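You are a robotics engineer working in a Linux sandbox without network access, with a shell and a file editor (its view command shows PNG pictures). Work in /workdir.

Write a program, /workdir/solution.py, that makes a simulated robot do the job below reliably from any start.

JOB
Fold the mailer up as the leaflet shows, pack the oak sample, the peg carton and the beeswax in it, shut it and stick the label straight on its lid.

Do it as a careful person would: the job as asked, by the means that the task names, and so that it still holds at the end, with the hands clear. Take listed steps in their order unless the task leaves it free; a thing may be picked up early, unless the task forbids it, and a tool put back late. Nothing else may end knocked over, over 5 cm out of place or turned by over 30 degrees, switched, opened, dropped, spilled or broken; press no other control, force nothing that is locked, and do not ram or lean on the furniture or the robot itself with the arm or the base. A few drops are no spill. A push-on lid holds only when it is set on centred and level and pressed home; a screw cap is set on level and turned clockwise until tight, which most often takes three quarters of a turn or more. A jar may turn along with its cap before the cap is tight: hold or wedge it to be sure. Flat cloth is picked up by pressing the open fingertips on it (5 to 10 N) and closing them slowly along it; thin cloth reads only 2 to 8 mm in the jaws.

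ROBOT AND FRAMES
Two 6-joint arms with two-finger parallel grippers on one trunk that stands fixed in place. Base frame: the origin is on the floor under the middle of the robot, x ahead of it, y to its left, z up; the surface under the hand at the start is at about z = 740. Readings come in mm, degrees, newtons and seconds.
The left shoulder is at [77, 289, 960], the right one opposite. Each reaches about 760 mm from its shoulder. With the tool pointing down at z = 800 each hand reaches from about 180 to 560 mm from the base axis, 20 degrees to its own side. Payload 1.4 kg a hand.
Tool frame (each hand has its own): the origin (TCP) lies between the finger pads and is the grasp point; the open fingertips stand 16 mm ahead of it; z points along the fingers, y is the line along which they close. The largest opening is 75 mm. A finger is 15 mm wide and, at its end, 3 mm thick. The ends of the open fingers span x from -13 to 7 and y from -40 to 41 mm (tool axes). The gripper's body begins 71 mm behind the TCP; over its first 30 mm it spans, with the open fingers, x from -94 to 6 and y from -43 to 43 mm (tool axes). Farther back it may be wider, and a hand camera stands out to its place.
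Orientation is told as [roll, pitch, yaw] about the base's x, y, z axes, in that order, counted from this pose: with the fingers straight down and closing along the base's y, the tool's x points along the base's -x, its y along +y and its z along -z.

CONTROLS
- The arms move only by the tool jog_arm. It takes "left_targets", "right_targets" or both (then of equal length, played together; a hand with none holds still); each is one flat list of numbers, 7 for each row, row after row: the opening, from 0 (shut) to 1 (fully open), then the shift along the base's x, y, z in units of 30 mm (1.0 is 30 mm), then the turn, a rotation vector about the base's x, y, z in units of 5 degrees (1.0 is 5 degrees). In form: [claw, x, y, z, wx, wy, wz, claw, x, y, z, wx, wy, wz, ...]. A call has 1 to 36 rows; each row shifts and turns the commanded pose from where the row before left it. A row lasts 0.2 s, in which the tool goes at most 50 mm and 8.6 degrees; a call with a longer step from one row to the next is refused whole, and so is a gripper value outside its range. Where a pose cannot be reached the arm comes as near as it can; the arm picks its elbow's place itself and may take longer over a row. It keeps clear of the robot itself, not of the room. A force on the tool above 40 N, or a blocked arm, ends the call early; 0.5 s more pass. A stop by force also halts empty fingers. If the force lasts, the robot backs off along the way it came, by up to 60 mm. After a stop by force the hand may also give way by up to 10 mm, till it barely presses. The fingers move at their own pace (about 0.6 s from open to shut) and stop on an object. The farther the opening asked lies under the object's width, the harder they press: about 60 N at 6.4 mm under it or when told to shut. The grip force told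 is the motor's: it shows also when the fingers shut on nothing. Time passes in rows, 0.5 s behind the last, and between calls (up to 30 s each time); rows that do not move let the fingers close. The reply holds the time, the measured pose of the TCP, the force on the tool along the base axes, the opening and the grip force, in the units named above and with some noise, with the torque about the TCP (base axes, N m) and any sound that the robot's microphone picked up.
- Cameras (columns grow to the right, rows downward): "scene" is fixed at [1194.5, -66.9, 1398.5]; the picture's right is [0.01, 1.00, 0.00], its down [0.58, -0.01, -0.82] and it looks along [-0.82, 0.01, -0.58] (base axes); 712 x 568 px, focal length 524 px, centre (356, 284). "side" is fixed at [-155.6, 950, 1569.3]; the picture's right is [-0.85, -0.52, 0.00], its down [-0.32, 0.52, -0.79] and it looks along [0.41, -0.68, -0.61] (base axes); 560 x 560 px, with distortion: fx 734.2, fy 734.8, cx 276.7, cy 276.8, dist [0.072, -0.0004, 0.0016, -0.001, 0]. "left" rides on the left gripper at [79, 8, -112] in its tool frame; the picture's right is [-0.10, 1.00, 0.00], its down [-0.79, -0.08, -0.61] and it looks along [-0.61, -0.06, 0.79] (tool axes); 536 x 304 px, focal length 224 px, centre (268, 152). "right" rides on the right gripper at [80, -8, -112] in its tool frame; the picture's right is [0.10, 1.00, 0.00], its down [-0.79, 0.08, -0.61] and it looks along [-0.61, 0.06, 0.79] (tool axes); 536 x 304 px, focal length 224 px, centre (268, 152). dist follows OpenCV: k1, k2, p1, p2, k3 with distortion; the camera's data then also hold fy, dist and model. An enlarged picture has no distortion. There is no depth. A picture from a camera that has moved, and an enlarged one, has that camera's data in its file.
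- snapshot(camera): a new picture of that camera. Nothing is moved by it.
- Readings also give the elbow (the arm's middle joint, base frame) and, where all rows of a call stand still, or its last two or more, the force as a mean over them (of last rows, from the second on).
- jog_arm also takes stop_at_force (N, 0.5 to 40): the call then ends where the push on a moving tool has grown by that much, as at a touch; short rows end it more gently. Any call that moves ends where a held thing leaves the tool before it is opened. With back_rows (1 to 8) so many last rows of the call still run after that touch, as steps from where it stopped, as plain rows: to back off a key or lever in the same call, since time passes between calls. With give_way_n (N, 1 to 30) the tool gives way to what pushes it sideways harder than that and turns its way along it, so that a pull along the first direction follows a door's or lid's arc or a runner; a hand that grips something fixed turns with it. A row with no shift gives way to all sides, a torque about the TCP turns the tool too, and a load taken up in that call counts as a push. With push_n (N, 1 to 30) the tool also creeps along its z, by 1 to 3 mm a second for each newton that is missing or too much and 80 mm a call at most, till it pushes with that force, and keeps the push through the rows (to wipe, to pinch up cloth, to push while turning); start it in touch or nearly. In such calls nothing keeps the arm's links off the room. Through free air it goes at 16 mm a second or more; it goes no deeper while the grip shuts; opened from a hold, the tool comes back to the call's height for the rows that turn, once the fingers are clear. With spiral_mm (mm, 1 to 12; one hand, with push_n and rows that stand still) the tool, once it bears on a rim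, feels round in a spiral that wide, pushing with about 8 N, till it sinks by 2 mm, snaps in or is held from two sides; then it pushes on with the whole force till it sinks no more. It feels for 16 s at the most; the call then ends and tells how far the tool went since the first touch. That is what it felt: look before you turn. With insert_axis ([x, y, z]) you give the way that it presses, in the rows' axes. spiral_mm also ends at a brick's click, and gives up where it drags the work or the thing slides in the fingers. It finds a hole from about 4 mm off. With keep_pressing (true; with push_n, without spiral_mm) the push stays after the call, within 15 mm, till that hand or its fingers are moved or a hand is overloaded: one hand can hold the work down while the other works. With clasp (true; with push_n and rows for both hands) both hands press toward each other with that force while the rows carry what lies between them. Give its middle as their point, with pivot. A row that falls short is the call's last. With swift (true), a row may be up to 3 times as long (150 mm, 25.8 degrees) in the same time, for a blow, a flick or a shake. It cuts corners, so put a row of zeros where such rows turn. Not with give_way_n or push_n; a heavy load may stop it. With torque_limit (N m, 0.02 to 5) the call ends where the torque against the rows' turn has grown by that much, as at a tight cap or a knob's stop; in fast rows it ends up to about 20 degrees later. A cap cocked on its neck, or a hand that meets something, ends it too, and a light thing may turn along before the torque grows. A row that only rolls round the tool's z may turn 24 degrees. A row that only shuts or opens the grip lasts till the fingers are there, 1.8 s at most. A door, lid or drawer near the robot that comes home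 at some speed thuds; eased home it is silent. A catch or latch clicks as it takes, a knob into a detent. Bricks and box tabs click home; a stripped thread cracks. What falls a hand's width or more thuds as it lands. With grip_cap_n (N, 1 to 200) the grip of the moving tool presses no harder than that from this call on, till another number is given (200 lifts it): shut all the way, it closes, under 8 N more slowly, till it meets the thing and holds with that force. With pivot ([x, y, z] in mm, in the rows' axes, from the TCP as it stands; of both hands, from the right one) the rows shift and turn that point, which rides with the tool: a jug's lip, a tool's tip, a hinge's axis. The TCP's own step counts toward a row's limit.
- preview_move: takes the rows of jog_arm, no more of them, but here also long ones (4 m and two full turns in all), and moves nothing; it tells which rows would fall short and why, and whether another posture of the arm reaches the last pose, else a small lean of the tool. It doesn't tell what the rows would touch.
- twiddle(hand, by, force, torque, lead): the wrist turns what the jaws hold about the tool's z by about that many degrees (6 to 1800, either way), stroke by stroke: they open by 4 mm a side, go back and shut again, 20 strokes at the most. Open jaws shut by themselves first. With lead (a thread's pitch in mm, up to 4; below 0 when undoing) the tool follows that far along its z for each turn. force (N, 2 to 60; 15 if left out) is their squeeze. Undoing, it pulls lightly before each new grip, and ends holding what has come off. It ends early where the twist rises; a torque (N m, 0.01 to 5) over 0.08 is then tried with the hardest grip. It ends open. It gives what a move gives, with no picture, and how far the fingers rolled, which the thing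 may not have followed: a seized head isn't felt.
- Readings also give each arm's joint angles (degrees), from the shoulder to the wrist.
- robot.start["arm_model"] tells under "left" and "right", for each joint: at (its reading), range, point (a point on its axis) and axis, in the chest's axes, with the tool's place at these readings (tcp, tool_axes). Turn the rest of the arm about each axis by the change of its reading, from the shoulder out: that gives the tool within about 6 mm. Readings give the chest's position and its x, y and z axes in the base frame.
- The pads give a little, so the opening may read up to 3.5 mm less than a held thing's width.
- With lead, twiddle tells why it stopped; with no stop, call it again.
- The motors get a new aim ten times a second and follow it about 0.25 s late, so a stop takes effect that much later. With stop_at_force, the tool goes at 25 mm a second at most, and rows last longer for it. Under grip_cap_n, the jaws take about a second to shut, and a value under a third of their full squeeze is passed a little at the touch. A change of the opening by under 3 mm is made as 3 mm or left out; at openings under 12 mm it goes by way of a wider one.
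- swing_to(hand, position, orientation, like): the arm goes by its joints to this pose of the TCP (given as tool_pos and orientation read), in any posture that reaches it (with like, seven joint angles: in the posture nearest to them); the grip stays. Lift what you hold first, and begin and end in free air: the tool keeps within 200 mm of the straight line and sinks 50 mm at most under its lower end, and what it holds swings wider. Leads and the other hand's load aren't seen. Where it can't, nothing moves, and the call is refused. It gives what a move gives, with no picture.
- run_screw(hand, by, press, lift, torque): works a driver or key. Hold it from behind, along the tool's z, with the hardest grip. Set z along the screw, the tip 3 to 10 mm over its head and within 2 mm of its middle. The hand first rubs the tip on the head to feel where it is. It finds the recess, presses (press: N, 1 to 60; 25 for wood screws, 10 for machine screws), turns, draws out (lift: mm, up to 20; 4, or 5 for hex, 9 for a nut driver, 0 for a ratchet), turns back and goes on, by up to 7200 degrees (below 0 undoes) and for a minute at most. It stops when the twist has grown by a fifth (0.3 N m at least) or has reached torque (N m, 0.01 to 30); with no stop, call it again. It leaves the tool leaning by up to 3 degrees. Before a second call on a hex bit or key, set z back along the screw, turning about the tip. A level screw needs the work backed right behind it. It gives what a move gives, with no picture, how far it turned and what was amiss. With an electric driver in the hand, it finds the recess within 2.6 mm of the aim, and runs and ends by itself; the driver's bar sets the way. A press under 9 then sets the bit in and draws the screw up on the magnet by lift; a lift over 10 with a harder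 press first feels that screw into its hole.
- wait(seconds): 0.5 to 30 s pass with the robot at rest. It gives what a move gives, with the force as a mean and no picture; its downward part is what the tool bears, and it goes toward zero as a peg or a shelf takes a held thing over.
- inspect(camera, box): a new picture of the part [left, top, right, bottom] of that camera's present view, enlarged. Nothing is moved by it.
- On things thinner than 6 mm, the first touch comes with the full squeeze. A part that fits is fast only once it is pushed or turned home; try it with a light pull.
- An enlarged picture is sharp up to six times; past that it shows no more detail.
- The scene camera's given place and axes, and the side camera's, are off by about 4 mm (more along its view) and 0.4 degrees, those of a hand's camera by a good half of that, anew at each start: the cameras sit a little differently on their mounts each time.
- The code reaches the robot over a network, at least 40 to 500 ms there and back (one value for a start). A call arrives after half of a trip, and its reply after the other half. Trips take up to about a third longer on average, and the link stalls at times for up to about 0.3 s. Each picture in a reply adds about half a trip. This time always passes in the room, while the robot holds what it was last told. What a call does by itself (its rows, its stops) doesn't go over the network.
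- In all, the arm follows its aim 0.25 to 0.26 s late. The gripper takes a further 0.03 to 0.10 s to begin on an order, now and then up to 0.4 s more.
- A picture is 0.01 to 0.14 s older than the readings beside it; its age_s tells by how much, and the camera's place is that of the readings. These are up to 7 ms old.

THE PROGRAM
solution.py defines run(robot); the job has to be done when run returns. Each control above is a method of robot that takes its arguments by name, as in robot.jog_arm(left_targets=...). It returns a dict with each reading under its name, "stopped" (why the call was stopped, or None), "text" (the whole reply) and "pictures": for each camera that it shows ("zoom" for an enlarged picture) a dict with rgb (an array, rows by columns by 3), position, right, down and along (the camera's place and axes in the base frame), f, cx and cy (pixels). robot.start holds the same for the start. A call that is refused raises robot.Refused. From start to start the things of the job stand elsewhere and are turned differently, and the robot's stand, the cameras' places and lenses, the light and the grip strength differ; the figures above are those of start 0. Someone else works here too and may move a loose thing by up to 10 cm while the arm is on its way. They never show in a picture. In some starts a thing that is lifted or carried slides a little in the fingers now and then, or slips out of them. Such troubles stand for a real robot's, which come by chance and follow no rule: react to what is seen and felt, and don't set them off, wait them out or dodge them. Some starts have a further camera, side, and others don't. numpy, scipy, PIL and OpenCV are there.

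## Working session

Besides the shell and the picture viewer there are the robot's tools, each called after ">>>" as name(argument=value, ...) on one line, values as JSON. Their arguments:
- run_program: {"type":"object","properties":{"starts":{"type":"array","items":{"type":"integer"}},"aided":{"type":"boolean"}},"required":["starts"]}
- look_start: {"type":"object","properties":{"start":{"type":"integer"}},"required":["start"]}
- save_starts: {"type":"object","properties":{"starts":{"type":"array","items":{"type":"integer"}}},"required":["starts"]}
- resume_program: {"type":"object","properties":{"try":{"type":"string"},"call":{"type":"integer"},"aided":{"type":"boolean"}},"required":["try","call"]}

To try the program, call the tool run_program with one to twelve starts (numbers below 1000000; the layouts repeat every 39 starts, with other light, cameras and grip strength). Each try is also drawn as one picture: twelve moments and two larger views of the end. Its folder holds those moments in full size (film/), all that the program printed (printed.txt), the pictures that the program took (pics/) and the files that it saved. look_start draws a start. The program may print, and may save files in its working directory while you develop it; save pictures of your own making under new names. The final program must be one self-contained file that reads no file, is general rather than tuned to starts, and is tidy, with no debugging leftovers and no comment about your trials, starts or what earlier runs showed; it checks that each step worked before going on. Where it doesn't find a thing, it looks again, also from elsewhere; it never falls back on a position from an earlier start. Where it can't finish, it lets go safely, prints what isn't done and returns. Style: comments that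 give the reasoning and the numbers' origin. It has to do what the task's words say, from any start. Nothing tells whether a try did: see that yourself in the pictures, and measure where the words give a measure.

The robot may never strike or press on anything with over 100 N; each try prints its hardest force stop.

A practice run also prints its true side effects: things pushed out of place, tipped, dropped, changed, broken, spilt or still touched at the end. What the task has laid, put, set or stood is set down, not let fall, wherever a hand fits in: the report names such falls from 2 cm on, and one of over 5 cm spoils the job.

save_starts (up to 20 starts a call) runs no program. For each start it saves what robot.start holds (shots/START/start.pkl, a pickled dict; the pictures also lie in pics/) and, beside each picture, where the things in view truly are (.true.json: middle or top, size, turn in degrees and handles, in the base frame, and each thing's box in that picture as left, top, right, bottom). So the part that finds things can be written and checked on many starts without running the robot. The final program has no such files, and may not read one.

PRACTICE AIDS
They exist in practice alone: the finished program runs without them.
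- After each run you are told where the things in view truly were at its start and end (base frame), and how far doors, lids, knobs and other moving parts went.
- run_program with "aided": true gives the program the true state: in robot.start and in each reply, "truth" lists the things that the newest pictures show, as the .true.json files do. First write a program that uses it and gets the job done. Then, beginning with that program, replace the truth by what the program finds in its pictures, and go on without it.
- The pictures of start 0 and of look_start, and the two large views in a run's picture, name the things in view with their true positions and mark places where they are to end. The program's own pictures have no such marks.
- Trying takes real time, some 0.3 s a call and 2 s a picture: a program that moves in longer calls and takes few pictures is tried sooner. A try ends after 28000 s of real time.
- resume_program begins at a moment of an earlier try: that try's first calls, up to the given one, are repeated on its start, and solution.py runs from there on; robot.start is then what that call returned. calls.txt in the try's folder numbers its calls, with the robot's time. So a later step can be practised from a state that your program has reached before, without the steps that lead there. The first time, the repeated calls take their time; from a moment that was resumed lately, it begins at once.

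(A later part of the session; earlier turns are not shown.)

```bash
cd /workdir; cat src/g_room.py src/h_carry.py
```

```text
# ---------------------------------------------------------------- room for the arms

def strung(*corners):
    """Points about 12 mm apart along a line through the corners."""
    corners = np.array(corners, float)
    return np.vstack([np.linspace(a, b, int(np.linalg.norm(b - a) / 12) + 2)[:-1] for a, b in zip(corners, corners[1:])])


def box_edges(xs, ys, zs):
    return np.vstack([strung(*[(xs[i], ys[j], z) for i, j in ((0, 0), (0, 1), (1, 1), (1, 0), (0, 0))]) for z in zs])


def thinned(points, cell):
    return np.unique(np.round(points / cell), axis=0, return_index=True)[1]


# The hand's edges in tool axes, from the task's figures and the pictures; a finger's y counts from its pad.
FINGER = strung((7, 0, -62), (7, 0, 16), (7, 4, 16), (7, 8, -10), (7, 28, -62), (-60, 28, -62), (-98, 10, -62), (-98, 0, -45),
                (-56, 0, -27), (-33, 0, -10), (-8.5, 0, 16), (-8.5, 4, 16), (-15, 8, -10), (-60, 28, -62))
PALM = np.vstack([box_edges((-94, 6), (-43, 43), (-62, -101)), box_edges((64, 96), (-22, 22), (-98, -130)),
                  strung((6, 0, -105), (64, 0, -105))])
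# Balls that fill the wrist (2), its motor (4) and the forearm (7).
ARM_RADII = np.array([33] * 2 + [37] * 4 + [40] * 7)


def hand_points(tools, widths):
    """Points on the hand for each of its poses, and how far behind the fingertips each is."""
    finger = FINGER + np.multiply.outer(np.broadcast_to(widths, len(tools)), Y / 2)[:, None]
    points = np.hstack([finger, finger * (1, -1, 1), np.broadcast_to(PALM, (len(tools), *PALM.shape))])
    return points @ tools[:, :3, :3].transpose(0, 2, 1) + tools[:, None, :3, 3], 16 - points[0, :, 2]


def postures(hand, tools):
    """Joint angles and the arm's balls for many poses at once. The lengths are those of robot.start["arm_model"]:
    shoulder, upper arm and forearm work in one upright plane, which also holds the wrist's middle."""
    def dot(a, b):
        return (a * b).sum(-1)

    def normal(a):
        return a / np.linalg.norm(a, axis=-1, keepdims=True)

    def angle(y, x):
        return np.degrees(np.arctan2(y, x))

    s, fingers = SIDE[hand], tools[:, :3, 2]
    shoulder, wrist = np.array([60, 300 * s, 960]), tools[:, :3, :3] @ (-44, 0, -166) + tools[:, :3, 3]
    out = normal((wrist - shoulder) * (1, 1, 0))
    across = np.cross(Z, out)
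    link = normal(fingers - dot(fingers, across)[:, None] * across)
    motor, knuckle = np.cross(across, link), wrist - 74 * link
    r, z = dot(knuckle - shoulder, out) - 20, knuckle[:, 2] - shoulder[2]
    stretch = (r ** 2 + z ** 2 - 264 ** 2 - 252 ** 2) / (2 * 264 * 252)
    bend = np.degrees(np.arccos(np.clip(stretch, -1, 1)))
    upper = angle(r, z) - angle(252 * sin(bend), 264 + 252 * cos(bend))
    q = np.c_[-s * angle(out[:, 1], out[:, 0]), upper, bend + 13.8 - 600 * np.maximum(stretch - 1, 0),
              (angle(dot(link, out), link[:, 2]) - upper - bend + 166.2) % 360 - 180,
              np.degrees(np.arccos(-s * dot(fingers, across))),
              -s * angle(dot(np.cross(motor, tools[:, :3, 0]), fingers), dot(motor, tools[:, :3, 0]))]
    elbow = shoulder + out * (20 + 264 * sin(upper))[:, None] + Z * 264 * cos(upper)[:, None]
    balls = [wrist + 35 * fingers, wrist] + [wrist + motor * d for d in (-68, -35, 35, 68)]
    return q, np.stack(balls + [knuckle + (elbow - knuckle) * share for share in np.linspace(0, 1, 7)], 1)


def outside(points, frame, low, high):
    """How far points are from a box; below 0 within it."""
    local = apply(inverse(frame), points)
    beyond = np.maximum(low - local, local - high)
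    return np.linalg.norm(np.maximum(beyond, 0), axis=-1) + np.minimum(beyond.max(-1), 0)


def off_body(points):
    """How far points are from the robot's crossbar and shoulders, less the 12 mm that it keeps the (open) hand off them."""
    shoulders = np.maximum(np.hypot(points[..., 0] - 60, np.abs(points[..., 1]) - 300) - 72, points[..., 2] - 1005)
    return np.minimum(outside(points, np.eye(4), (-60, -430, 700), (162, 430, 853)), shoulders)


def arms_apart(left, right):
    """The least distance between the arms, each given as poses and widths."""
    parts = []
    for hand, (tools, widths) in zip(HANDS, (left, right)):
        points = hand_points(tools, widths)[0][:, ::4]
        parts.append(np.hstack([points, postures(hand, tools)[1]]))
    radii = np.r_[np.full(points.shape[1], 5), ARM_RADII]
    return np.array([(cdist(*pair) - radii[:, None] - radii).min() for pair in zip(*parts)])


def cells(places):
    """The indices of places on the table's grid."""
    cell = (places - TABLE_GRID[0, 0]) / CELL + 0.5 + 0.5j
    return tuple(np.clip(part, 0, n - 1).astype(int) for part, n in zip((cell.real, cell.imag), TABLE_GRID.shape))


class Plan:
    """Signed distances on the table's grid from an area; above 0 outside of it."""

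    def __init__(self, area):
        inner, outer = (cv2.distanceTransform(np.uint8(part), cv2.DIST_L2, 5) for part in (area, ~area))
        self.distance = CELL * np.clip(outer - inner, -999, 999)

    def __call__(self, places):
        return self.distance[cells(places)]


class Room:
    """What the arms and the card have to keep clear of."""

    def __init__(self, views, floor):
        self.wood = mosaic(views, looks_like_table, TABLE_GRID, TABLE + 1, 0)[0]
        self.blank = Plan(owner_at(apply(inverse(floor), solid(TABLE_GRID, TABLE))) > 0)(TABLE_GRID) < 14

        # The table stands square to the robot and is 1152 mm wide in the pictures. Some views take the floor for wood,
        # but far fewer than the table, and things on it hide only part of each strip.
        strips, width = np.percentile(np.maximum(self.wood, self.blank)[50:175], 80, 0), 1152 // CELL
        right = np.argmax(np.convolve(strips, np.ones(width), "valid"))
        top = slice(right, right + width)
        shares = [np.percentile(np.r_[row[~covered], 1], 65) for row, covered in zip(self.wood[80::-1, top], self.blank[80::-1, top])]
        near = 81 - np.argmax(np.cumsum(np.array(shares) - 0.55))
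        table = np.zeros(TABLE_GRID.shape, bool)
        table[near:, top] = True
        self.off_table = Plan(table)
        self.goods, self.label = the_goods(), the_label()

    def turn_label_to_feeder(self):
        """The label's outline is the same both ways round; beyond its far end the feeder hides the table."""
        beyond = grid(62j, 45, 24, 4) * heading(self.label.yaw)
        ends = [np.maximum(self.wood, self.blank)[cells(self.label.place + s * beyond)].mean() for s in (1, -1)]
        self.label.yaw = (self.label.yaw + 180 * np.argmin(ends) + 180) % 360 - 180

    def map_the_rest(self):
        """What else stands on the table counts as tall. A place is bare if a quarter of the views sees wood there,
        for the others may look at something before it."""
        rest = (self.off_table(TABLE_GRID) < -20) & (self.wood < 0.25) & ~self.blank
        for frame, low, high in self.feeder() + self.boxes(self.goods):
            rest &= outside(solid(TABLE_GRID, TABLE + 1), frame, low, high) > 28
        self.off_rest = Plan(cv2.morphologyEx(np.uint8(rest), cv2.MORPH_OPEN, np.ones((13, 13))) > 0)

    def free_for(self, thing):
        """Where on the table's grid a thing may be: on the table, and not where another one is, unless it was put on that."""
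        free = self.off_table(TABLE_GRID) < -10
        for other in self.goods + [self.label]:
            if other is not thing and other.place is not None and (thing.place is None or abs(thing.place - other.place) > 45):
                free &= other.beyond(TABLE_GRID, other.place, other.yaw) > 15
        return free

    def plan(self, low, tall):
        """Distances from the goods less `low`, or from the taller things less `tall`, whichever is smaller."""
        def near(boxes, z):
            return Plan(np.min([outside(solid(TABLE_GRID, TABLE + z), *box) for box in boxes], 0) < 1).distance

        plan = Plan(self.blank)
        plan.distance = np.minimum(near(self.boxes(self.goods), 8) - low,
                                   np.minimum(near(self.feeder(), 73), self.off_rest.distance) - tall)
        return plan

    def feeder(self):
        """The feeder's block and the end of the label that stands out, as measured from the label's middle."""
        return [(self.label.frame(), (-60, -27, -125), (60, 91, 0)), (self.label.frame(), (-38, -50, -4), (38, 0, 0))]

    def boxes(self, goods):
        return [(good.frame(), good.size * (-0.5, -0.5, -3), good.size * (0.5, 0.5, 1)) for good in goods]

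    def clearance(self, points, boxes):
        # The leaflet leans away from the robot by 28 degrees and is 270 mm high.
        height = points[..., 2] - TABLE
        rest = np.maximum(0.9 * self.off_rest(flat(points) - 0.5 * height) - 4, height - 275)
        return np.min([rest] + [outside(points, *box) for box in boxes], 0)


def arm_margins(world, room, hand, tools):
    """For each pose, how well the joints stay in range and the arm keeps clear; 1 is enough, 0 is at the limit."""
    q, balls = postures(hand, tools)
    low, high = (world.chains[hand].limits + world.x[world.at[hand, "joints"], None]).T
    return np.array([np.minimum(q - low, high - q).min(1) / 8 + 0.2,
                     (room.clearance(balls, room.feeder()) - ARM_RADII).min(1) / 15,
                     (off_body(balls) - ARM_RADII).min(1) / 25 + 0.5])


# ---------------------------------------------------------------- looking round

# x, y, z, the camera's bearing and the lean, for the left hand; the right one mirrors them.
LOOKOUTS = ((310, 400, 920, 180, (-3, 0)), (380, 480, 900, 105, (0, 0)), (440, 270, 900, 160, (-12, 0)),
            (300, 170, 920, 180, (-3, 0)), (420, 200, 890, 55, (0, 0)))
MORE_LOOKOUTS = ((330, 300, 910, 130, (0, 0)), (400, 400, 900, 180, (-10, 0)), (330, 480, 900, 150, (0, 0)))


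class Finder(Worker):
    def stand_by(self, *hands):
        """Takes hands up and out to their own sides, the farther if the mailer lies that way."""
        for hand in hands:
            aside = self.overhead(hand, 330, 330 + np.clip(SIDE[hand] * self.world.floor()[1, 3], 0, 150), 880, 120, (0, 15))
            if np.abs(between(self.arms[hand].aim.tool, aside.tool)).max() > 1:
                self.travel(hand, aside, 105)

    def overhead(self, hand, x, y, z, camera, lean):
        return aim((x, y * SIDE[hand], z), camera * SIDE[hand], (lean[0], lean[1] * SIDE[hand]), OPEN)

    def look_from(self, spot, hands=HANDS):
        self.go(**{hand: [self.overhead(hand, *spot)] for hand in hands})
        return [self.view(hand) for hand in hands]

    def toned(self, views):
        for view in views:
            self.world.place(view)
            view.tones = np.float16(tones(view))
        return views

    def learn_from(self, views):
        """Fits the cameras to the flat blank one by one, and undoes what doesn't fit. At first a wrist may be off by
        7 degrees, which is farther than edges are sought; then the silhouette has to be matched first."""
        world = self.world
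        for view in sorted(views, key=lambda view: view.name in HANDS):
            before = world.x.copy(), world.P.copy()
            tries = [(FITS, *before)]
            for joints in [[]] + [world.at[hand, "joints"][3:] for hand in HANDS if hand == view.name]:
                world.x, world.P = before[0].copy(), before[1].copy()
                world.search([view], [([k], world.x[k] + np.linspace(-9, 9, 13)[:, None]) for k in joints])
                good, sought = world.fit([view], WIDE_REACHES)
                tries.append((good / max(sought, 60), world.x, world.P))
                if tries[-1][0] > 0.6:
                    break
            _, world.x, world.P = max(tries, key=lambda tried: tried[0]); self.say('learnt', view.name, [round(t[0], 2) for t in tries[1:]], sought)

    def find_blank(self, views):
        share, *lie = seek_blank(views)
        self.world.reset(self.world.at["mailer"], lie, (25, 25, 8))
        self.learn_from(views)
        return share

    def explore(self):
        """Finds the blank, learns on it how the arms and cameras err, and then maps the table."""
        world, views = self.world, [self.view(name, picture) for name, picture in self.robot.start["pictures"].items()]
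        share = self.find_blank(views); self.say('blank', share)
        for spot in LOOKOUTS:
            new = self.look_from(spot) + [self.view(name) for name in self.fixed if spot is LOOKOUTS[0]]
            views += new
            if share < 0.2:
                share = self.find_blank(new)
            else:
                self.learn_from(new)
        self.require(share >= 0.2, "the blank was not found")
        x, y = np.clip(world.floor()[:2, 3], (330, -70), (430, 50))
        for u, v, z, camera, lean in ((130, -30, 110, 130, (-12, 25)), (130, 20, 110, 90, (0, 5)), (120, 0, 100, 90, (-5, 22))):
            self.go(**{hand: [self.overhead(hand, x + v, u + y * SIDE[hand], TABLE + z, camera, lean)] for hand in HANDS})
            views += [self.view(hand) for hand in HANDS]
            self.learn_from(views[-2:])
        room = self.room = Room(self.toned(views), world.floor())
        for thing in room.goods[::-1] + [room.label]:
            if not self.spot(thing, views):
                self.search_for(thing)
        room.turn_label_to_feeder()
        room.map_the_rest()

    def spot(self, thing, views, near=None, faint=1.0):
        """Notes where the views show a thing, within `near` mm of its last place or anywhere; tells whether they do.
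        For a match that confirms the last find, the share `faint` of the least score is enough."""
        away = np.abs(TABLE_GRID - thing.place) / near if near else 0
        score, place, yaw = thing.seek(views, self.room.free_for(thing) * (away < 1) * (1 - 0.25 * away ** 2)); self.seen(thing, score, place, yaw)
        turn = 0 if thing.corner else (yaw - thing.yaw + 90) % 180 - 90
        found = score > thing.least * (faint if near and abs(place - thing.place) < 12 and abs(turn) < 6 else 1)
        if found:
            thing.place, thing.yaw = place, thing.yaw + turn
        return found

    def search_for(self, thing):
        self.stand_by(*HANDS)
        views = self.toned([self.view(name) for name in self.fixed])
        for spots in (MORE_LOOKOUTS, LOOKOUTS[:4]):
            for spot in spots:
                views += self.toned(self.look_from(spot))
            if self.spot(thing, views):
                return
        raise Hindered(f"the {thing.name} was not found")


# ---------------------------------------------------------------- carrying the goods

# The lean toward the camera lifts the fingers' wide blades over the box's wall; the grip may be off the middle.
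GRIP_SHAPES = np.array([(lean, along) for lean in (10, 18, 26, 34) for along in (-14, 0, 14)])
GRIPS = [touch((along, 0, 4), -Z, 0, (lean, 0), OPEN) for lean, along in GRIP_SHAPES]
# Enough for 60 g at a friction of 0.3 with a wide margin, and too little to dent a carton.
LIGHT_GRIP = 12


def shortfall(margins):
    return np.maximum(1 - margins, 0) ** 2


class Carrier(Finder):
    """The goods stand on the left, so the left hand carries them."""

    def hand_margins(self, hand, tools, boxes, width=OPEN):
        points = hand_points(tools, width)[0]
        return np.min([*arm_margins(self.world, self.room, hand, tools), self.room.clearance(points, boxes).min(1) / 6,
                       off_body(hand_points(tools, OPEN)[0]).min(1) / 16], 0)

    def card_boxes(self):
        """The panels that stand up, made thick toward their outer faces."""
        return [(frame, (*PANELS[name][3].min(0)[:2], -20), (*PANELS[name][3].max(0)[:2], 9 if "outer" in name else CARD))
                for name, frame in self.world.frames().items()
                if name.split()[-1] in ("front", "back", "lid", "tuck", "wing", "outer", "ear") and frame[2, 2] < 0.9]

    def obstacles(self, good):
        room = self.room
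        return room.feeder() + self.card_boxes() + room.boxes([other for other in room.goods if other is not good])

    def grip_costs(self, good, frames, width, above):
        """For each frame and grip, how short of room the arm is down there and at the pose `above` it."""
        tools = [(np.array(frames)[:, None] @ np.array([lift(grip).tool for grip in GRIPS])).reshape(-1, 4, 4)
                 for lift in (lambda grip: grip, above)]
        margins = np.minimum(*(self.hand_margins("left", part, self.obstacles(good), width) for part in tools))
        # A nearly straight elbow (at 14 degrees) lets the hand stray by 20 mm; more lean spares it.
        straight = ramp(postures("left", tools[0])[0][:, 2], 55, 30)
        return (shortfall(margins) + 0.25 * straight).reshape(len(frames), -1)

    def plan_carry(self, good, frame, targets, prices):
        """The cost of the best way to take a good from a frame to one of the targets (frames whose x points to the
        hand's camera); the grip, in the good's frame; and the frame that the good ends in."""
        turns = np.array([spin(Z, turn) for turn in range(0, 360, 20 if good.corner else 180)])
        take = self.grip_costs(good, frame @ turns, OPEN, lambda grip: grip.drawn_back(100))
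        put = self.grip_costs(good, targets, good.size[1] + 7, lambda grip: grip.moved(shift(z=80))) + np.reshape(prices, (-1, 1))
        lean, along = GRIP_SHAPES.T
        costs = take.min(0) + put.min(0) + 0.002 * np.abs(lean - 16) + np.abs(along) * (9 if good.corner else 0.004)
        k = costs.argmin()
        turn = turns[take[:, k].argmin()]
        return costs[k] - np.min(prices), GRIPS[k].moved(turn), targets[put[:, k].argmin()] @ inverse(turn)

    def look_for(self, good):
        """Tells whether the left hand sees the good where it was; if it doesn't see it at all, both search for it."""
        place, yaw = good.place, good.yaw
        # The arm's own shadow halves the contrast.
        if not self.spot(good, self.toned([self.steady_view("left")]), 170, 0.4):
            self.search_for(good)
            return False
        return abs(good.place - place) < 20 and abs(good.yaw - yaw) < 15

    def come_over(self, good, targets, prices):
        """Takes the open hand to just above the good, looking again on the way. Returns the plan that still holds."""
        for _ in range(6):
            cost, grip, target = self.plan_carry(good, good.frame(), targets, prices)
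            if cost > 0.7:
                self.push_free(good, targets[:12], prices[:12])
                continue
            self.travel("left", grip.drawn_back(100).moved(good.frame()), 100)
            if self.look_for(good):
                self.go(left=[grip.drawn_back(50).moved(good.frame())])
                if self.look_for(good):
                    return grip, target
        raise Hindered(f"the {good.name} cannot be reached")

    def push_free(self, good, targets, prices):
        """Pushes a good that is too far, too near or too hemmed in for a grip by 80 mm, with the shut fingertips."""
        boxes, choices = self.obstacles(good), []
        for way in heading(np.arange(0, 360, 30)):
            line, track = good.place - way * np.arange(80), good.place + way * np.linspace(20, 90, 5)
            behind = line[good.beyond(line, good.place, good.yaw) < 18][-1]
            hooks = [touch(solid(behind, TABLE + 3), -Z, camera, solid(lean * way, 0))
                     for lean in (0, 18, 36) for camera in range(0, 360, 30)]
            costs = shortfall(np.min([self.hand_margins("left", np.array([pose_of(hook).tool for hook in hooks]), boxes, 0)
                                      for pose_of in (lambda hook: hook, lambda hook: hook.drawn_back(45),
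                                                      lambda hook: hook.moved(shift(*solid(98 * way, 0))))], 0))
            costs += np.repeat((0, 0.05, 0.15), 12)
            room = min(self.room.clearance(solid(track, TABLE + 8), boxes).min(), -self.room.off_table(track).max() - 30)
            then = self.plan_carry(good, shift(*solid(80 * way, 0)) @ good.frame(), targets, prices)[0]
            choices.append((costs.min() + shortfall(room / 60) + np.sqrt(then) / 3, way, hooks[costs.argmin()], costs.min()))
        _, way, hook, cost = min(choices, key=lambda choice: choice[0])
        self.require(cost < 1, f"no finger fits behind the {good.name}")
        end = hook.moved(shift(*solid(98 * way, 0)))
        self.travel("left", hook.drawn_back(45), 100)
        self.go(left=[hook], within=3, speed=80)
        self.push(60, 1, left=[end.but(force=solid(1.5 * way, 0))]); self.show("pushed free", "left")
        self.go(left=[end.moved(shift(*solid(-12 * way, 12))), end.moved(shift(*solid(-12 * way, 60)))])
        good.place += 80 * way

    def carry(self, good, targets, prices, height, by=NOTHING):
        """Takes a good to the best of the targets and sets it down. On the way its bottom is so high, and it comes
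        straight in from the offset `by`."""
        arm = self.arms["left"]
        self.stand_by("right")
        grip, target = self.come_over(good, targets, prices)
        around, down = grip.moved(good.frame()), grip.but(0).moved(target)
        self.go(left=[around], within=2, speed=90)
        self.push(rest=7, grip_cap_n=LIGHT_GRIP, left=[around.but(0)]); self.show("gripped", "left")
        self.require(-5 < arm.width - good.size[1] < 3, f"the {good.name} is not in the jaws")
        self.carrying = good
        over = down.moved(shift(z=TABLE + height - target[2, 3]))
        self.go(left=self.route("left", over.moved(shift(*by)), height) + [over], speed=130, within=2)
        self.require(arm.width > good.size[1] - 6, f"the {good.name} has slipped from the jaws")
        self.push(70, left=[down.moved(shift(z=6))])
        self.push(25, 1, left=[down.but(force=-2.5 * Z)]); self.show("set", "left")
        self.carrying = None
        good.place, good.yaw, good.base = flat(target[:3, 3]), bearing(flat(target[:3, 0])), target[2, 3] - TABLE
        free = down.but(good.size[1] + 7)
        self.push(left=[down])
        self.push(rest=4, grip_cap_n=200, left=[free])
        self.go(left=[over.but(free.width).moved(shift(z=15))], speed=110)

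    def depots(self, good, busy):
        """Places on the table for a good that is in the way, and what speaks against each."""
        room = self.room
        places, yaws = (part.ravel() for part in np.meshgrid(grid(400 + 330j, 200, 280, 20), (90, 135, 180)))
        corners = places + heading(yaws) * np.array([[1], [-1]]) * (good.size[0] - good.size[1]) / 2
        others = [other.beyond(corners, other.place, other.yaw) for other in room.goods if other is not good]
        wood = Plan(cv2.blur(np.maximum(room.wood, room.blank), (5, 5)) < 0.6)
        # These are distances from the good's middle line; half of its width is 26 mm.
        prices = (shortfall((busy(corners).min(0) - 26) / 30) + shortfall((np.min(others, (0, 1)) - 26) / 35)
                  + shortfall((-room.off_table(corners).max(0) - 26) / 60) + shortfall((room.off_rest(corners).min(0) - 26) / 50)
                  + 0.2 * shortfall(np.maximum(wood(corners).min(0), 0) / 26) + np.abs(places - good.place) / 2000)
        best = np.argsort(prices + shortfall((480 - np.abs(places - flat(self.arms["left"].chain.points[0]))) / 20))[:60]
        return [shift(place.real, place.imag, TABLE) @ spin(Z, yaw) for place, yaw in zip(places[best], yaws[best])], prices[best]
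```

```bash
cd /workdir; cat src/i_push.py
```

```text
# ---------------------------------------------------------------- bringing the mailer to where it can be worked on
# A lie is the mailer's x, y and yaw. In the plans for pushes, places and turns are complex numbers.

# Where the blank's friction acts and its radius of gyration, from the area of its panels.
FRICTION_MIDDLE, FRICTION_RADIUS = 50j, 165.0
LIE_SCALE = np.array([1, 1, np.radians(FRICTION_RADIUS)])
# Edges of the right half that a fingertip can push on, with their inward normals.
PUSH_SITES = [(236, -1), (207 + 54j, -1j), (207 - 54j, 1j), (45 - 127.5j, 1j), (144 - 86j, -1),
              (144 + 86j, -1), (141 + 197j, -1), (131 + 117.5j, -0.47 - 0.88j), (77 + 268j, -1), (40 + 305j, -1j)]
PUSHES = np.array([(site, normal, normal * heading(slant), travel)
                   for site, normal in PUSH_SITES + [(-np.conj(site), -np.conj(normal)) for site, normal in PUSH_SITES]
                   for slant in (-18, 0, 18) for travel in (10, 18, 28, 40, 54, 70, 88, 108)])
RUN_UP = 19.0


def lying(lie):
    return shift(lie[0], lie[1], TABLE) @ spin(Z, lie[2])


def pushed(site, force, travel):
    """The blank's shift and turn, in its own frame, while a fingertip that sticks at `site` travels so far."""
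    rate = (np.conj(site - FRICTION_MIDDLE) * force).imag / FRICTION_RADIUS ** 2 + 1e-9
    turn = np.exp(1j * rate * travel / np.abs(force + 1j * rate * (site - FRICTION_MIDDLE)))
    return (force - 1j * rate * FRICTION_MIDDLE) * (turn - 1) / (1j * rate), turn


def apart(place, turn, lie):
    """About how far the blank's points are from where they would be in a lie."""
    return np.hypot(np.abs(place - flat(lie) + (turn - heading(lie[2])) * FRICTION_MIDDLE),
                    FRICTION_RADIUS * np.angle(turn / heading(lie[2])))


class Pusher(Carrier):
    def lie(self):
        return self.world.x[self.world.at["mailer"]]

    def short_of(self, goal):
        change = goal - self.lie()
        return np.r_[change[:2], (change[2] + 180) % 360 - 180]

    def clear_way(self, goal):
        """The lies on the shortest way to a goal; it counts the longer, the nearer than 14 mm the card comes to anything."""
        change = self.short_of(goal)
        axes = [np.arange(min(end, 0) // step - n, max(end, 0) // step + n + 1) * step for end, step, n in zip(change, (12, 12, 3), (8, 5, 6))]
        lies = self.lie() + np.r_[[NOTHING, change], np.stack(np.meshgrid(*axes), -1).reshape(-1, 3) + 0.01]
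        card = card_points(panel_frames(shift(z=TABLE), self.world.angles()))[::4]
        points = solid(flat(lies)[:, None] + heading(lies[:, 2:]) * flat(card), card[:, 2])
        clear = self.room.clearance(points, self.room.feeder() + self.room.boxes(self.room.goods)).min(1)
        toll = 1 + (np.maximum(14 - clear, 0) / 3) ** 2
        tree = KDTree(lies * LIE_SCALE)
        links = tree.sparse_distance_matrix(tree, 27, output_type="coo_matrix")
        links.data *= toll[links.row] + toll[links.col]
        following, way = dijkstra(links, indices=1, return_predecessors=True)[1], [0]
        while way[-1] != 1:
            way.append(following[way[-1]])
        self.say('way', np.round(clear[way]))
        return lies[way[1:]]

    def reach(self, hand, places):
        """By how many mm an upright hand's places on the table are within its reach and clear of the crossbar."""
        distance = np.abs(places - flat(self.arms[hand].chain.points[0]))
        return np.min([505 - distance, distance - 215, places.real - 232, SIDE[hand] * places.imag + 90], 0)

    def next_push(self, goal):
        """How near to the goal the best series of pushes in a beam search gets, and its first push. A push counts
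        as 8 mm, which is about what its outcome is off."""
        site, normal, force, travel = PUSHES.T
        for_blank, for_hand = self.room.plan(8, 12), self.room.plan(32, 65)
        outline = flat(EDGE_POINT[EDGE_CUT][::7])
        place, turn = flat(self.lie()[None]), heading(self.lie()[2:])
        # What is too near already may stay so, but get no nearer.
        least = min(for_blank(place + turn * outline).min() - 1, 0)
        first, best = None, (np.inf, np.inf, None)
        for depth in range(7):
            p, r = place[:, None], turn[:, None]
            lies = [(p + r * step, r * spun) for step, spun in (pushed(site, force, travel.real * k) for k in (0.5, 1))]
            tips = np.array([p + r * (site - RUN_UP * normal)] + [p2 + r2 * (site - 7 * normal) for p2, r2 in lies])
            fine = (np.max([self.reach(hand, tips).min(0) for hand in HANDS], 0) > 0) & (for_hand(tips).min(0) > 0)
            parent, action = np.nonzero(fine & (np.abs(lies[1][0].real - 360) < 105))
            fine = np.min([for_blank(p2[parent, action, None] + r2[parent, action, None] * outline).min(1)
                           for p2, r2 in lies], 0) >= least
            parent, action = parent[fine], action[fine]
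            if len(parent) == 0:
                break
            place, turn = (part[parent, action] for part in lies[1])
            left = apart(place, turn, goal)
            # Of series that end alike, the one whose first push gains most is the least hurt by a surprise.
            first = np.c_[action, left] if first is None else first[parent]
            cost = np.maximum(left, 8) + 0.12 * first[:, 1] + 8 * depth
            order = np.argsort(cost)
            if cost[order[0]] < best[0]:
                best = cost[order[0]], left[order[0]], PUSHES[int(first[order[0], 0])]
            if left[order[0]] < 8:
                break
            cells = np.round(np.c_[place.real, place.imag, np.angle(turn) * FRICTION_RADIUS][order] / 14)
            kept = order[np.sort(np.unique(cells, axis=0, return_index=True)[1])[:120]]
            place, turn, first = place[kept], turn[kept], first[kept]
        return best[1:]

    def stroke_along(self, tips, z, lean, down, lie):
        """Draws the shut fingertips along places at the height z, pressing `down`, and looks whether the lie is reached."""
        hand = max(HANDS, key=lambda hand: self.reach(hand, tips).min())
        # The camera points outward, as far as the wrist turns.
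        camera = SIDE[hand] * max(90, SIDE[hand] * bearing(tips.mean() - flat(self.arms[hand].chain.points[0])) + 80)
        ways = np.gradient(tips) / np.abs(np.gradient(tips))
        path = [touch(solid(tip, z), -Z, camera, solid(lean, 0), 0, solid(2.5 * way, -down)) for tip, way in zip(tips, ways)]
        start, end = path[0].but(force=NOTHING), path[-1].but(force=NOTHING).moved(shift(*solid(-6 * ways[-1], 4)))
        self.stand_by(OTHER[hand])
        self.travel(hand, start.moved(shift(z=5)), 95, within=2.5)
        self.push(50, 1, **{hand: [start.but(force=-(down + 1) * Z)]})
        self.push(60, 1, **{hand: path[1:]})
        self.go(**{hand: [end, end.moved(shift(z=110))]}); self.say(f'stroke {hand} {z} {tips[0]:.0f} -> {lie}')
        self.world.reset(self.world.at["mailer"], lie, (3, 3, 1))
        self.survey((), 12 + abs(tips[-1] - tips[0]) / 3, (hand, "scene"))

    def push_blank(self, goal):
        left, push = self.next_push(goal)
        if left > 25 and self.lie()[0] > 375:
            return self.draw_nearer()
        self.require(push is not None, "no edge of the blank can be pushed")
        (site, normal, force, travel), place, turn = push, flat(self.lie()), heading(self.lie()[2])
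        step, spun = pushed(site, force, np.linspace(0, travel.real, 5))
        # The 4 degrees of lean keep the fingertip from riding up on the card.
        self.stroke_along(place + turn * np.r_[site - RUN_UP * normal, step + spun * (site - 7 * normal)], TABLE, 4 * turn * normal, 2,
                          solid(place + turn * step[-1], bearing(turn * spun[-1])))

    def draw_nearer(self):
        """For a blank whose far edges are out of reach: fingertips pressed on it take it along, if only by jerks."""
        spots = flat(self.lie()) + heading(self.lie()[2]) * np.array([128, -128, 70, -70, 93j, -93j])
        tips = max((spot - np.linspace(0, 90, 4) for spot in spots), key=lambda tips: max(self.reach(hand, tips).min() for hand in HANDS))
        self.stroke_along(tips, TABLE + CARD, -6, 5, self.lie() - (70, 0, 0))
```

```bash
cd /workdir; cat src/j_fold.py
```

```text
# ---------------------------------------------------------------- folding

TOWARD = {"back": 1, "front": -1}


# A point on the cut edge of each panel that has to come up off the table.
EDGES = {"back ear": (144, 88), "front ear": (144, -88), "outer": (235.3, 0)}


# `done` tells whether a step has worked; after a mishap, the creases may be anywhere in `ranges`.
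Step = namedtuple("Step", "what action done ranges")


def wall_ranges(back, front):
    """The walls may be anywhere from these angles on; the lid is still straight, or it has been bent back."""
    return {("back", "lid"): np.array([(angle, lid) for angle in steps(back, 95, 3) for lid in (0, -32)]), "front": (front, 95)}


WALLS = wall_ranges(35, 40)


def roll_ranges(hand):
    """A side flap is still straight, or it has been rolled and has sprung back more or less."""
    states = [(angle, 0, 0) for angle in range(0, 61, 5)] + [(angle,) * 3 for angle in range(30, 91, 5)]
    return {(f"{hand} outer", f"{hand} top", f"{hand} inner"): np.array(states)}


class Folder(Pusher):
    def past(self, crease, least):
        return self.angle(crease) > least

    def locked(self, hand):
        """Whether tabs have clicked since this side was curled."""
        return self.clicks > self.curled.get(hand, np.inf)

    def pad(self, hand, crease, angle, overlap, along=0.0, across=0.0):
        """The outer finger's pad on the cut edge of an ear or side flap; from 35 degrees on it slips down behind it."""
        frame = self.panel(hand, "right " + crease, {"right " + crease: angle})
        lean = np.interp(angle, (10, 60), (18 if crease == "outer" else 8, 27))
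        overlap = np.interp(angle, (35, 70), (overlap, 10))
        return hooked(frame, EDGES[crease], -X, -90, (lean, 0), (0, -16, 16.3), overlap, along, across, 32)

    def take_edge(self, hand, ear):
        """Brings the pad to bear on the edge, as low as the table lets it. Returns how far it reaches under the edge."""
        rest = self.angle(f"{hand} {ear}")
        overlap = np.clip(apply(self.panel(hand, "right " + ear), (*EDGES[ear], 0))[2], 0, 10)
        on = self.pad(hand, ear, rest, overlap)
        clear, down = on.moved(shift(overlap / 2 - 0.5)).but(40), -3 * Z * (overlap < 10)
        self.move(hand, clear.moved(shift(z=5)), speed=80, within=1)
        self.press(hand, clear.but(force=down), speed=30, rest=1)
        self.press(hand, on.but(force=down / 3 - 3.5 * X), speed=30, rest=1); self.show("edge", hand)
        return rest, overlap

    def fold_ear(self, hand, ear):
        """Folds an ear flat on its wall, from where it springs back upright. The pad's friction lifts a flat edge only
        till it pops over, at some 20 degrees; but the crease then keeps it a few mm up, and the pad gets a better hold."""
        name = f"{hand} {ear}"
        self.hold(OTHER[hand], *(((70, 37), 0, (30, -2)) if ear == "back ear" else ((76, -39), 0, (33, 2))))
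        over = self.pad(hand, ear, 0, 0).but(40).moved(shift(4, 0, 25))
        self.move(hand, over.moved(shift(z=85)))
        for tries in range(8):
            self.move(hand, over)
            self.survey({name: (0, 100)}, 1, [hand])
            rest, overlap = self.take_edge(hand, ear)
            top = 174 if overlap > 2.8 else 26 + 3 * tries
            path = [self.pad(hand, ear, a, overlap, np.interp(a, (30, 75), (3.5, 0)), 1.2) for a in steps(rest, top, 10)[1:]]
            self.press(hand, *path[:2], speed=50)
            self.press(hand, *path[2:], *[self.pad(hand, ear, top, 10, 0, 4)] * (top > 90), speed=70, rest=1); self.show("top", hand)
            if top < 90:
                self.move(hand, path[-1].but(40, NOTHING).moved(shift(14, 0, 5)))
                self.world.expect(name, rest + 3, 4)
                continue
            back = [self.pad(hand, ear, a, 10) for a in steps(top, 82, 25)]
            self.press(hand, *back, back[-1].moved(shift(15)), speed=170)
            self.move(hand, over.moved(shift(25, 0, 60)))
            self.world.expect(name, 93, 4)
            self.survey({name: (0, 100)}, 1, [hand])
            if self.angle(name) > 80:
                self.park(hand)
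                return self.let_go(OTHER[hand])
        raise Hindered(f"the {name} did not come up")

    def crease_flap(self, hand):
        """A side flap is too stiff for the pad's friction. The other hand lifts the blank by the ear next to it, so
        that the pad gets well under the flap's edge, and sets it down again."""
        other, ear = OTHER[hand], self.angle(f"{hand} front ear")

        def holding(angle, height=0.0, force=0.0):
            jaws = aim(apply(hinge("left front ear", angle), (-133, -100, CARD / 2)), -90, (angle - 90, 0), 0, -force * Z, (0, 0, 10))
            # The blank tips about its far corner, the line from the wing to the tuck flap, 377 mm from the ear.
            return jaws.moved(spin(unit((-71, 84, 0)), np.degrees(height / 377), (141, 214, 0)))

        self.stand_by(hand)
        self.pinch(other, holding(104).moved(shift(0.8 * (ear - 104))), 200)
        self.press(other, holding(112), holding(112, 40, -1), speed=80, rest=1); self.show("lifted", other)
        on = self.pad(hand, "outer", 17, 13).moved(shift(5))
        self.move(hand, on.but(44).moved(shift(6, 0, 50)), on.but(44).moved(shift(6)), within=2)
        self.press(hand, on.but(force=-3 * X), speed=40, rest=1); self.show("edge", hand)
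        self.play({other: self.placed(other, [holding(112), holding(112, 0, 8)]),
                   hand: self.placed(hand, [self.pad(hand, "outer", 22, 13, 3, 1.2)])}, 50, 1); self.show("down", hand, other)
        self.press(hand, *[self.pad(hand, "outer", a, 13, np.interp(a, (30, 75), (3, 0)), 1.2) for a in steps(22, 60, 10)[1:]], speed=70, rest=1)
        self.show("top", hand, other)
        back = [self.pad(hand, "outer", a, 13) for a in steps(60, 20)]
        self.press(hand, *back, back[-1].but(44).moved(shift(8)), speed=120)
        self.stand_by(hand)
        self.press(other, holding(102, 0, 4), speed=100)
        self.unpinch(other)
        self.park(hand)
        self.world.expect(f"{hand} outer", 24, 4)
        self.survey({f"{hand} outer": (0, 40), f"{hand} front ear": (80, 105)}, 8)

    def pinching(self, wall, angle, lean, width=0.0, press=0.0, turn=0.0):
        """The jaws round the corner of an ear; they push toward the wall's crease (`press`) and round it (`turn`)."""
        s = TOWARD[wall]
        point = apply(hinge(wall, angle), (88.5, s * 106, 44.5))
        radius = unit((point - (0, s * 59, CARD / 2)) * (0, 1, 1))
        return aim(point, -90, (0, lean), width, turn * np.cross(s * X, radius) - press * radius, (0, 0, 10))

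    def raise_front(self, hand):
        """Sets the front wall upright by its ear. The lid leaves no room to turn the hand with it, so the ear turns
        between jaws that barely press."""
        rest = self.angle("front")

        def pinching(angle):
            turn = np.interp(angle, (rest - 10, 10 + 1.8 * rest), (0, 5.5))
            return self.pinching("front", angle, np.interp(angle, (rest, 91), (-24, -12)), 0, 0, turn)

        self.pinch(hand, pinching(rest), 4)
        self.press(hand, *[pinching(a) for a in steps(rest, 95, 10)], speed=60); self.show("front", hand)
        self.press(hand, pinching(95), rest=3, grip_cap_n=200)
        self.press(hand, pinching(95).but(force=4 * Y - 12 * Z), rest=1); self.show("up", hand)
        self.world.expect("front", 90, 3)

    def stroke(self, hand, wall, last, lean):
        """Turns a wall on to `last` degrees by a firm grip on its ear, taken with the given lean, and keeps hold of it.
        The hand turns with the wall and presses down beside the crease, so that the blank needs no other hold."""
        first, s = self.angle(wall), TOWARD[wall]

        def turned(angle, force, torque=300.0):
            tool = self.pinching(wall, first, lean).moved(hinge(wall, angle - first)).tool
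            return Aim(tool, 0, -force * Z, apply(inverse(tool), (88.5, s * (59 - torque / force), 0)))

        self.pinch(hand, self.pinching(wall, first, lean), 200)
        if self.arms[OTHER[hand]].aim.width == 0:
            self.press(hand, turned(first, 4, 150), speed=60)
            self.unpinch(OTHER[hand])
        self.press(hand, *[turned(a, np.interp(a, (30, 90), (4, 10))) for a in steps(first, last, 8)[1:]], speed=50, rest=1)
        self.show(f"{wall} {last}", hand)
        self.world.expect(wall, last - 1, 2)
        self.survey({wall: (last - 15, last + 5)}, 8)

    def crease_front(self):
        if self.angle("front") < 20:
            self.stroke("right", "front", 33, -5)
        self.stroke("left", "front", 70, -16)
        self.stroke("right", "front", 94, -20)
        self.unpinch("right")
        self.world.expect("front", 45, 4)
        self.survey({"front": (20, 70)}, 6)

    def bend_lid_back(self, hand):
        def pushing(angle, force):
            frame = self.panel(hand, "lid", {"lid": angle})
            return touch(apply(frame, (68, 215, CARD)), -frame[:3, 2], -34, (16, -26), 0, -force * frame[:3, 2])

        near = pushing(0, 0).moved(shift(y=-20))
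        self.move(hand, near.moved(shift(60, -30, 20)), near)
        self.press(hand, *[pushing(a, 2) for a in steps(0, -66)], speed=80, rest=1); self.show("bent", hand, OTHER[hand])
        self.press(hand, *[pushing(a, 0) for a in steps(-66, -15)], near, near.moved(shift(60, -30, 0)), speed=170)
        self.park(hand)
        self.world.expect("lid", -32, 4)
        self.survey({"lid": (-50, 5), "back": (50, 70)}, 6)

    def astride(self, tilt, force=0.0, height=66.7, swing=0.0, share=0.0):
        """The open fingers on the top edges of both ears, or with a tilt on the back one alone; the front one bears a
        `share` of the force. They bear only 5 mm within the floor's edge and push inward a little, lest the blank tip;
        an ear yields to 3.7 N."""
        level = aim((86.5, 0, height), 0, (20, 0), 68, at=(-0.7, 0, 16.3))
        tilted = level.moved(spin(Z, swing, (86.5, 36.5, 0)) @ spin(-X, tilt, (0, 36.5, height)))
        return Aim(tilted.tool, 68, -force * (Z + X / 11.5), (-0.7, 73 * share - 36.5, 16.3))

    def close_walls(self, hand):
        """The other hand takes over the back wall, and then the front wall too, so that this one is free for the roll."""
        other, down = OTHER[hand], self.astride(9)
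        self.move(other, down.moved(shift(20, -10, 50)), down.moved(shift(z=8)), within=1.5)
        self.press(other, down, self.astride(9, 16), speed=40, rest=1); self.show("landed", other)
        self.unpinch(hand); self.show("alone", other)
        self.survey(WALLS, 4)
        # The fingertip may slip off either side of the ear's edge.
        for swing in (0, 3, -3):
            self.require(self.angle("back") > 80, "the back wall has slipped")
            self.press(other, self.astride(9, 16, swing=swing), speed=30)
            self.raise_front(hand)
            path = [self.astride(0, 16 + 13 * share, swing=swing, share=share) for share in np.linspace(0, 0.46, 4)]
            self.press(other, *path, speed=30, rest=1); self.show("both", other)
            self.unpinch(hand); self.show("alone", other)
            if self.square_walls(other, path[-1]):
                return
        raise Hindered("the front wall did not stay up")

    def square_walls(self, hand, hold):
        """The roll only goes in between walls at 85 to 90.5 degrees: lower, their ears rise into its way, and against
        their stops they lean in by 2. So the fingers draw them to the stops by friction, and then give 7.5 mm back."""
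        # Under 60 mm, a finger that slides on its ear gets on the cut corner.
        self.press(hand, hold.but(63), rest=1); self.show("closed", hand)
        hold = hold.but(70.5)
        for _ in range(4):
            # Where the ears have yielded to one side, so much less is pushed that way.
            aside = self.lag(hand)[0]
            hold = hold.but(force=hold.force - np.clip(0.25 * aside, -1.5, 1.5) * (abs(aside) > 3) * X)
            self.press(hand, hold, rest=1); self.show("spread", hand)
            self.survey(WALLS, 4)
            back, front = min(self.angle("back"), 90), self.angle("front")
            if min(back, front) < 78 or 86 < front < 90.1 and back > 86:
                break
            # A degree of a wall is 1.15 mm at its top, and takes about 0.4 N along the ears.
            excess = 1.15 * (177 - back - front)
            hold = hold.but(hold.width - excess * (excess > 3), hold.force - 0.4 * np.clip(front - back, -4, 4) * Y)
        return min(back, front) > 83

    def rolled(self, hand, outer, top, inner):
        return self.panel(hand, "right inner", {"right outer": outer, "right top": top, "right inner": inner})

    def curl(self, hand):
        """Takes a side flap up and over the ears with the back of the inner finger, which ends inside the box."""
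        def pushing(outer, top, inner, force):
            frame = self.rolled(hand, outer, top, inner)
            lean = blend(outer + top + inner - 90, (0, 66, 90, 180), (24, 20, 20, 0), (-6, -18, -18, -8))
            point = apply(frame, (np.interp(inner, (0, 90), (221, 211)), -19, 0))
            width = OPEN if top < 90 else (np.interp(inner, (60, 90), (101, 96)) - point[0]) / cos(lean[0])
            return touch(point, frame[:3, 2], -90, lean, width, force * frame[:3, 2], 1)

        def lifting(outer, force):
            width = np.interp(outer, (45, 90), (10, OPEN))
            return hooked(self.rolled(hand, outer, 0, 0), (235.3, -12), -X, -90, (24, -6), (0, width / 2 + 4.5, 16.3), 14,
                          force * np.interp(outer, (40, 75), (1.5, 0)), force, width)

        rest, bent = self.angle(f"{hand} outer"), self.angle(f"{hand} top") + self.angle(f"{hand} inner") - 90
        if bent < -50:
            near = lifting(rest, 0).moved(shift(8))
            self.move(hand, near.moved(shift(10, 0, 40)), near, within=2)
            self.press(hand, *[lifting(a, np.interp(a, (rest, 85), (0.5, 1.3))) for a in steps(rest, 90)], speed=70); self.show("upright", hand)
            self.check_hold(OTHER[hand])
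            self.press(hand, *[pushing(90, a, 0, 2.5) for a in steps(15, 90)], speed=70); self.show("level", hand)
        else:
            # A roll that has sprung open would land on the ears, unless the outer finger first sets its wall upright.
            astride = pushing(90, 90, 0, 0).moved(shift(-4, 0, 6))
            path = [astride.but(force=-3 * X).moved(hinge("right outer", a - 90)) for a in steps(rest - 8, 90, 8)]
            near = path[0].but(force=NOTHING)
            self.move(hand, near.drawn_back(50).moved(shift(z=40)), near.drawn_back(50), near, within=2)
            self.press(hand, *path, speed=50); self.show("upright again", hand)
        self.press(hand, *[pushing(90, 90, a, 3) for a in steps(0, 45, 10)[1:]], speed=50); self.show("45", hand)
        self.press(hand, *[pushing(90, 90, a, np.interp(a, (45, 80), (3, 0))) for a in steps(45, 72, 10)[1:]], speed=50); self.show("72", hand)

    def squeeze_side(self, hand):
        """Shuts the jaws on the outer and inner wall, and then draws the inner one down till its tabs are in their slots.
        Returns how far that may have moved the mailer."""
        def jaws(lean, height=31, down=3):
            return aim((88.5, -19, height), -90, (lean, -8), 0, -down * Z)

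        # The tabs scrape on the floor. Rolling the squeezing hand outward draws the inner wall up by the 2 mm they need.
        slid = 3
        for lean, grip in ((0, 18), (13, 25), (13, 200), (0, 200), (13, 200), (0, 200)):
            self.press(hand, jaws(lean), rest=5, grip_cap_n=grip); self.show(f"pinched {lean}", hand)
            slid = max(slid, 2 * abs(self.lag(hand)[0]))
            if self.arms[hand].width < 11 or slid > 20:
                break
        if 6 < self.arms[hand].width < 11:
            # The jaws make no small changes, so the light, sliding grip is reached by way of the hardest.
            self.press(hand, jaws(0), rest=2, grip_cap_n=200)
            self.press(hand, jaws(0), rest=3, grip_cap_n=8)
            self.press(hand, jaws(-5, 26, 18), speed=25, rest=2); self.show("drawn down", hand)
            if not self.locked(hand):
                self.rock(OTHER[hand])
        self.press(hand, jaws(0, 22, 0), speed=100, rest=1)
        self.press(hand, jaws(0, 22, 0).but(32), rest=3, grip_cap_n=200); self.show("opened", hand)
        self.move(hand, aim((89.7, -19, 35), -90, (0, -8), 32), aim((89.7, -34, 114), -90, (0, -8), 32))
        return slid

    def rock(self, hand):
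        """The hand that holds the walls sways them, which frees a roll that has caught on the corner of one."""
        hold = self.own(hand)
        self.press(hand, *[hold.but(force=hold.force + push * Y) for push in (-2.5, -2.5, 2.5, 2.5, 0)], speed=15, rest=1); self.show("rocked", hand, OTHER[hand])

    def roll_side(self, hand):
        """Each of the two tabs clicks as it takes. Till then only friction holds the roll, and it may spring open."""
        (creases,) = roll_ranges(hand)
        for _ in range(4):
            if self.angle(creases[0]) < 80:
                self.curled[hand] = self.clicks
                self.curl(hand)
            else:
                self.move(hand, *[aim((89.7, -19, z), -90, (0, -8), 32) for z in (110, 31)], within=2)
            slid = self.squeeze_side(hand)
            for crease in creases:
                self.world.expect(crease, 90, 0.5)
            self.survey(() if self.locked(hand) else roll_ranges(hand), slid, [hand])
            if self.angle(creases[0]) > 80:
                down = aim((87, 0, 72), -90, (0, -8), 0)
                self.move(hand, down.moved(shift(z=25)), down.moved(shift(z=7)), within=1.5)
                self.press(hand, down.but(force=-13 * Z), speed=30, rest=2); self.show("home", hand)
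                if not self.locked(hand):
                    self.rock(OTHER[hand])
                self.press(hand, down, speed=100)
                if self.locked(hand):
                    for crease in creases:
                        self.world.expect(crease, 90, 0.5)
                    return self.park(hand)
                self.move(hand, down.moved(shift(10, -20, 50)).but(OPEN))
                self.survey(roll_ranges(hand), 8, [hand])
            self.check_hold(OTHER[hand])
        raise Hindered(f"the {hand} tabs did not click home")

    def hold_side(self, hand, on, force):
        """Presses on the top of a side, which is only 10 mm wide. After a slip the next try is 2 mm farther from that edge."""
        on = on.moved(shift(self.offsets[hand]))
        self.move(hand, on.moved(shift(10, 0, 42)), on.moved(shift(z=8)), within=1.5)
        self.press(hand, on, on.but(force=force), speed=50, rest=1); self.show("steady", hand)
        u, _, z = self.lag(hand)
        self.offsets[hand] -= 2 * np.sign(u) * (z < -15)
        self.check_hold(hand)

    def check_hold(self, hand):
        self.require(self.lag(hand)[2] > -15, "the fingertips have slipped off the wall")

    def raise_walls(self):
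        """Raises the back and front walls, and locks them with the right side's roll."""
        if self.past("back", 75) and self.past("front", 75):
            # An unlocked roll keeps them nearly upright by its friction.
            self.hold_side("left", self.astride(0, share=0.46), (-2, 0, -22))
        else:
            if self.angle("back") < 20:
                self.stroke("right", "back", 32, -6)
            self.stroke("left", "back", 63, -6)
            if self.angle("lid") > -22:
                self.bend_lid_back("right")
            self.stroke("right", "back", 94, -6)
            self.close_walls("right")
        self.roll_side("right")
        self.let_go("left")
        self.survey()

    def roll_left(self):
        # The wall's top is right over the floor's edge; only a push toward the middle keeps the box from tipping.
        self.hold_side("right", self.astride(0, height=73, share=0.46), (-6, 0, -22))
        self.roll_side("left")
        self.let_go("right")
        self.survey()

    def drag(self, goal):
        """Takes the mailer to a lie by an upright ear or a rolled side wall; once the lid hangs over that, by the front wall."""
        changes, choices = [lying(lie) @ inverse(self.world.floor()) for lie in self.clear_way(goal)], []
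        for hand in HANDS:
            if self.locked("left") and self.past("lid", -18):
                handles = [(aim((45, -59, 44), 0, (15, -10)), CARD)]
            elif self.angle(f"{hand} inner") > 80:
                handles = [(aim((89.7, -19, 45), -90, (0, -8)), 12)]
            else:
                handles = [(self.pinching(wall, self.angle(wall), -5 - 0.3 * self.angle(wall)), CARD)
                           for wall in TOWARD if self.angle(f"{hand} {wall} ear") > 80]
            for handle, thickness in handles:
                tool = self.placed(hand, [handle])[0].tool
                margin = self.hand_margins(hand, np.array([np.eye(4), *changes]) @ tool, self.room.feeder(), 34).min()
                choices.append((min(margin, 1) + thickness / 50 + min(margin, 3) / 100, hand, handle, thickness))
        _, hand, handle, thickness = max(choices, key=lambda choice: choice[0])
        self.stand_by(OTHER[hand])
        self.pinch(hand, handle, 200 if thickness == CARD else 25, thickness)
        self.insist(hand, [self.arms[hand].aim.moved(change).but(force=-1 * Z) for change in changes], speed=60); self.show("dragged", hand)
        self.world.reset(self.world.at["mailer"], goal, (3, 3, 1.5))
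        self.unpinch(hand)
        self.park(*HANDS)
        self.survey((), 20)

    def bend(self, what, action, crease, least, ranges):
        """A step that is done when a crease rests past `least` degrees."""
        return Step(what, action, partial(self.past, crease, least), ranges)

    def ear_steps(self):
        return [self.bend(f"fold the {hand} {ear}", partial(self.fold_ear, hand, ear), f"{hand} {ear}", 80, {f"{hand} {ear}": (0, 100)})
                for hand in ("right", "left") for ear in ("back ear", "front ear")]

    def box_steps(self):
        return [*(self.bend(f"crease the {hand} flap", partial(self.crease_flap, hand), f"{hand} outer", 14, {f"{hand} outer": (0, 40)})
                  for hand in ("right", "left")),
                self.bend("crease the front wall", self.crease_front, "front", 38, {"front": (0, 70)}),
                Step("raise the walls and roll the right side", self.raise_walls, partial(self.locked, "right"),
                     {**wall_ranges(0, 20), **roll_ranges("right")}),
                Step("roll the left side", self.roll_left, partial(self.locked, "left"), roll_ranges("left"))]
```

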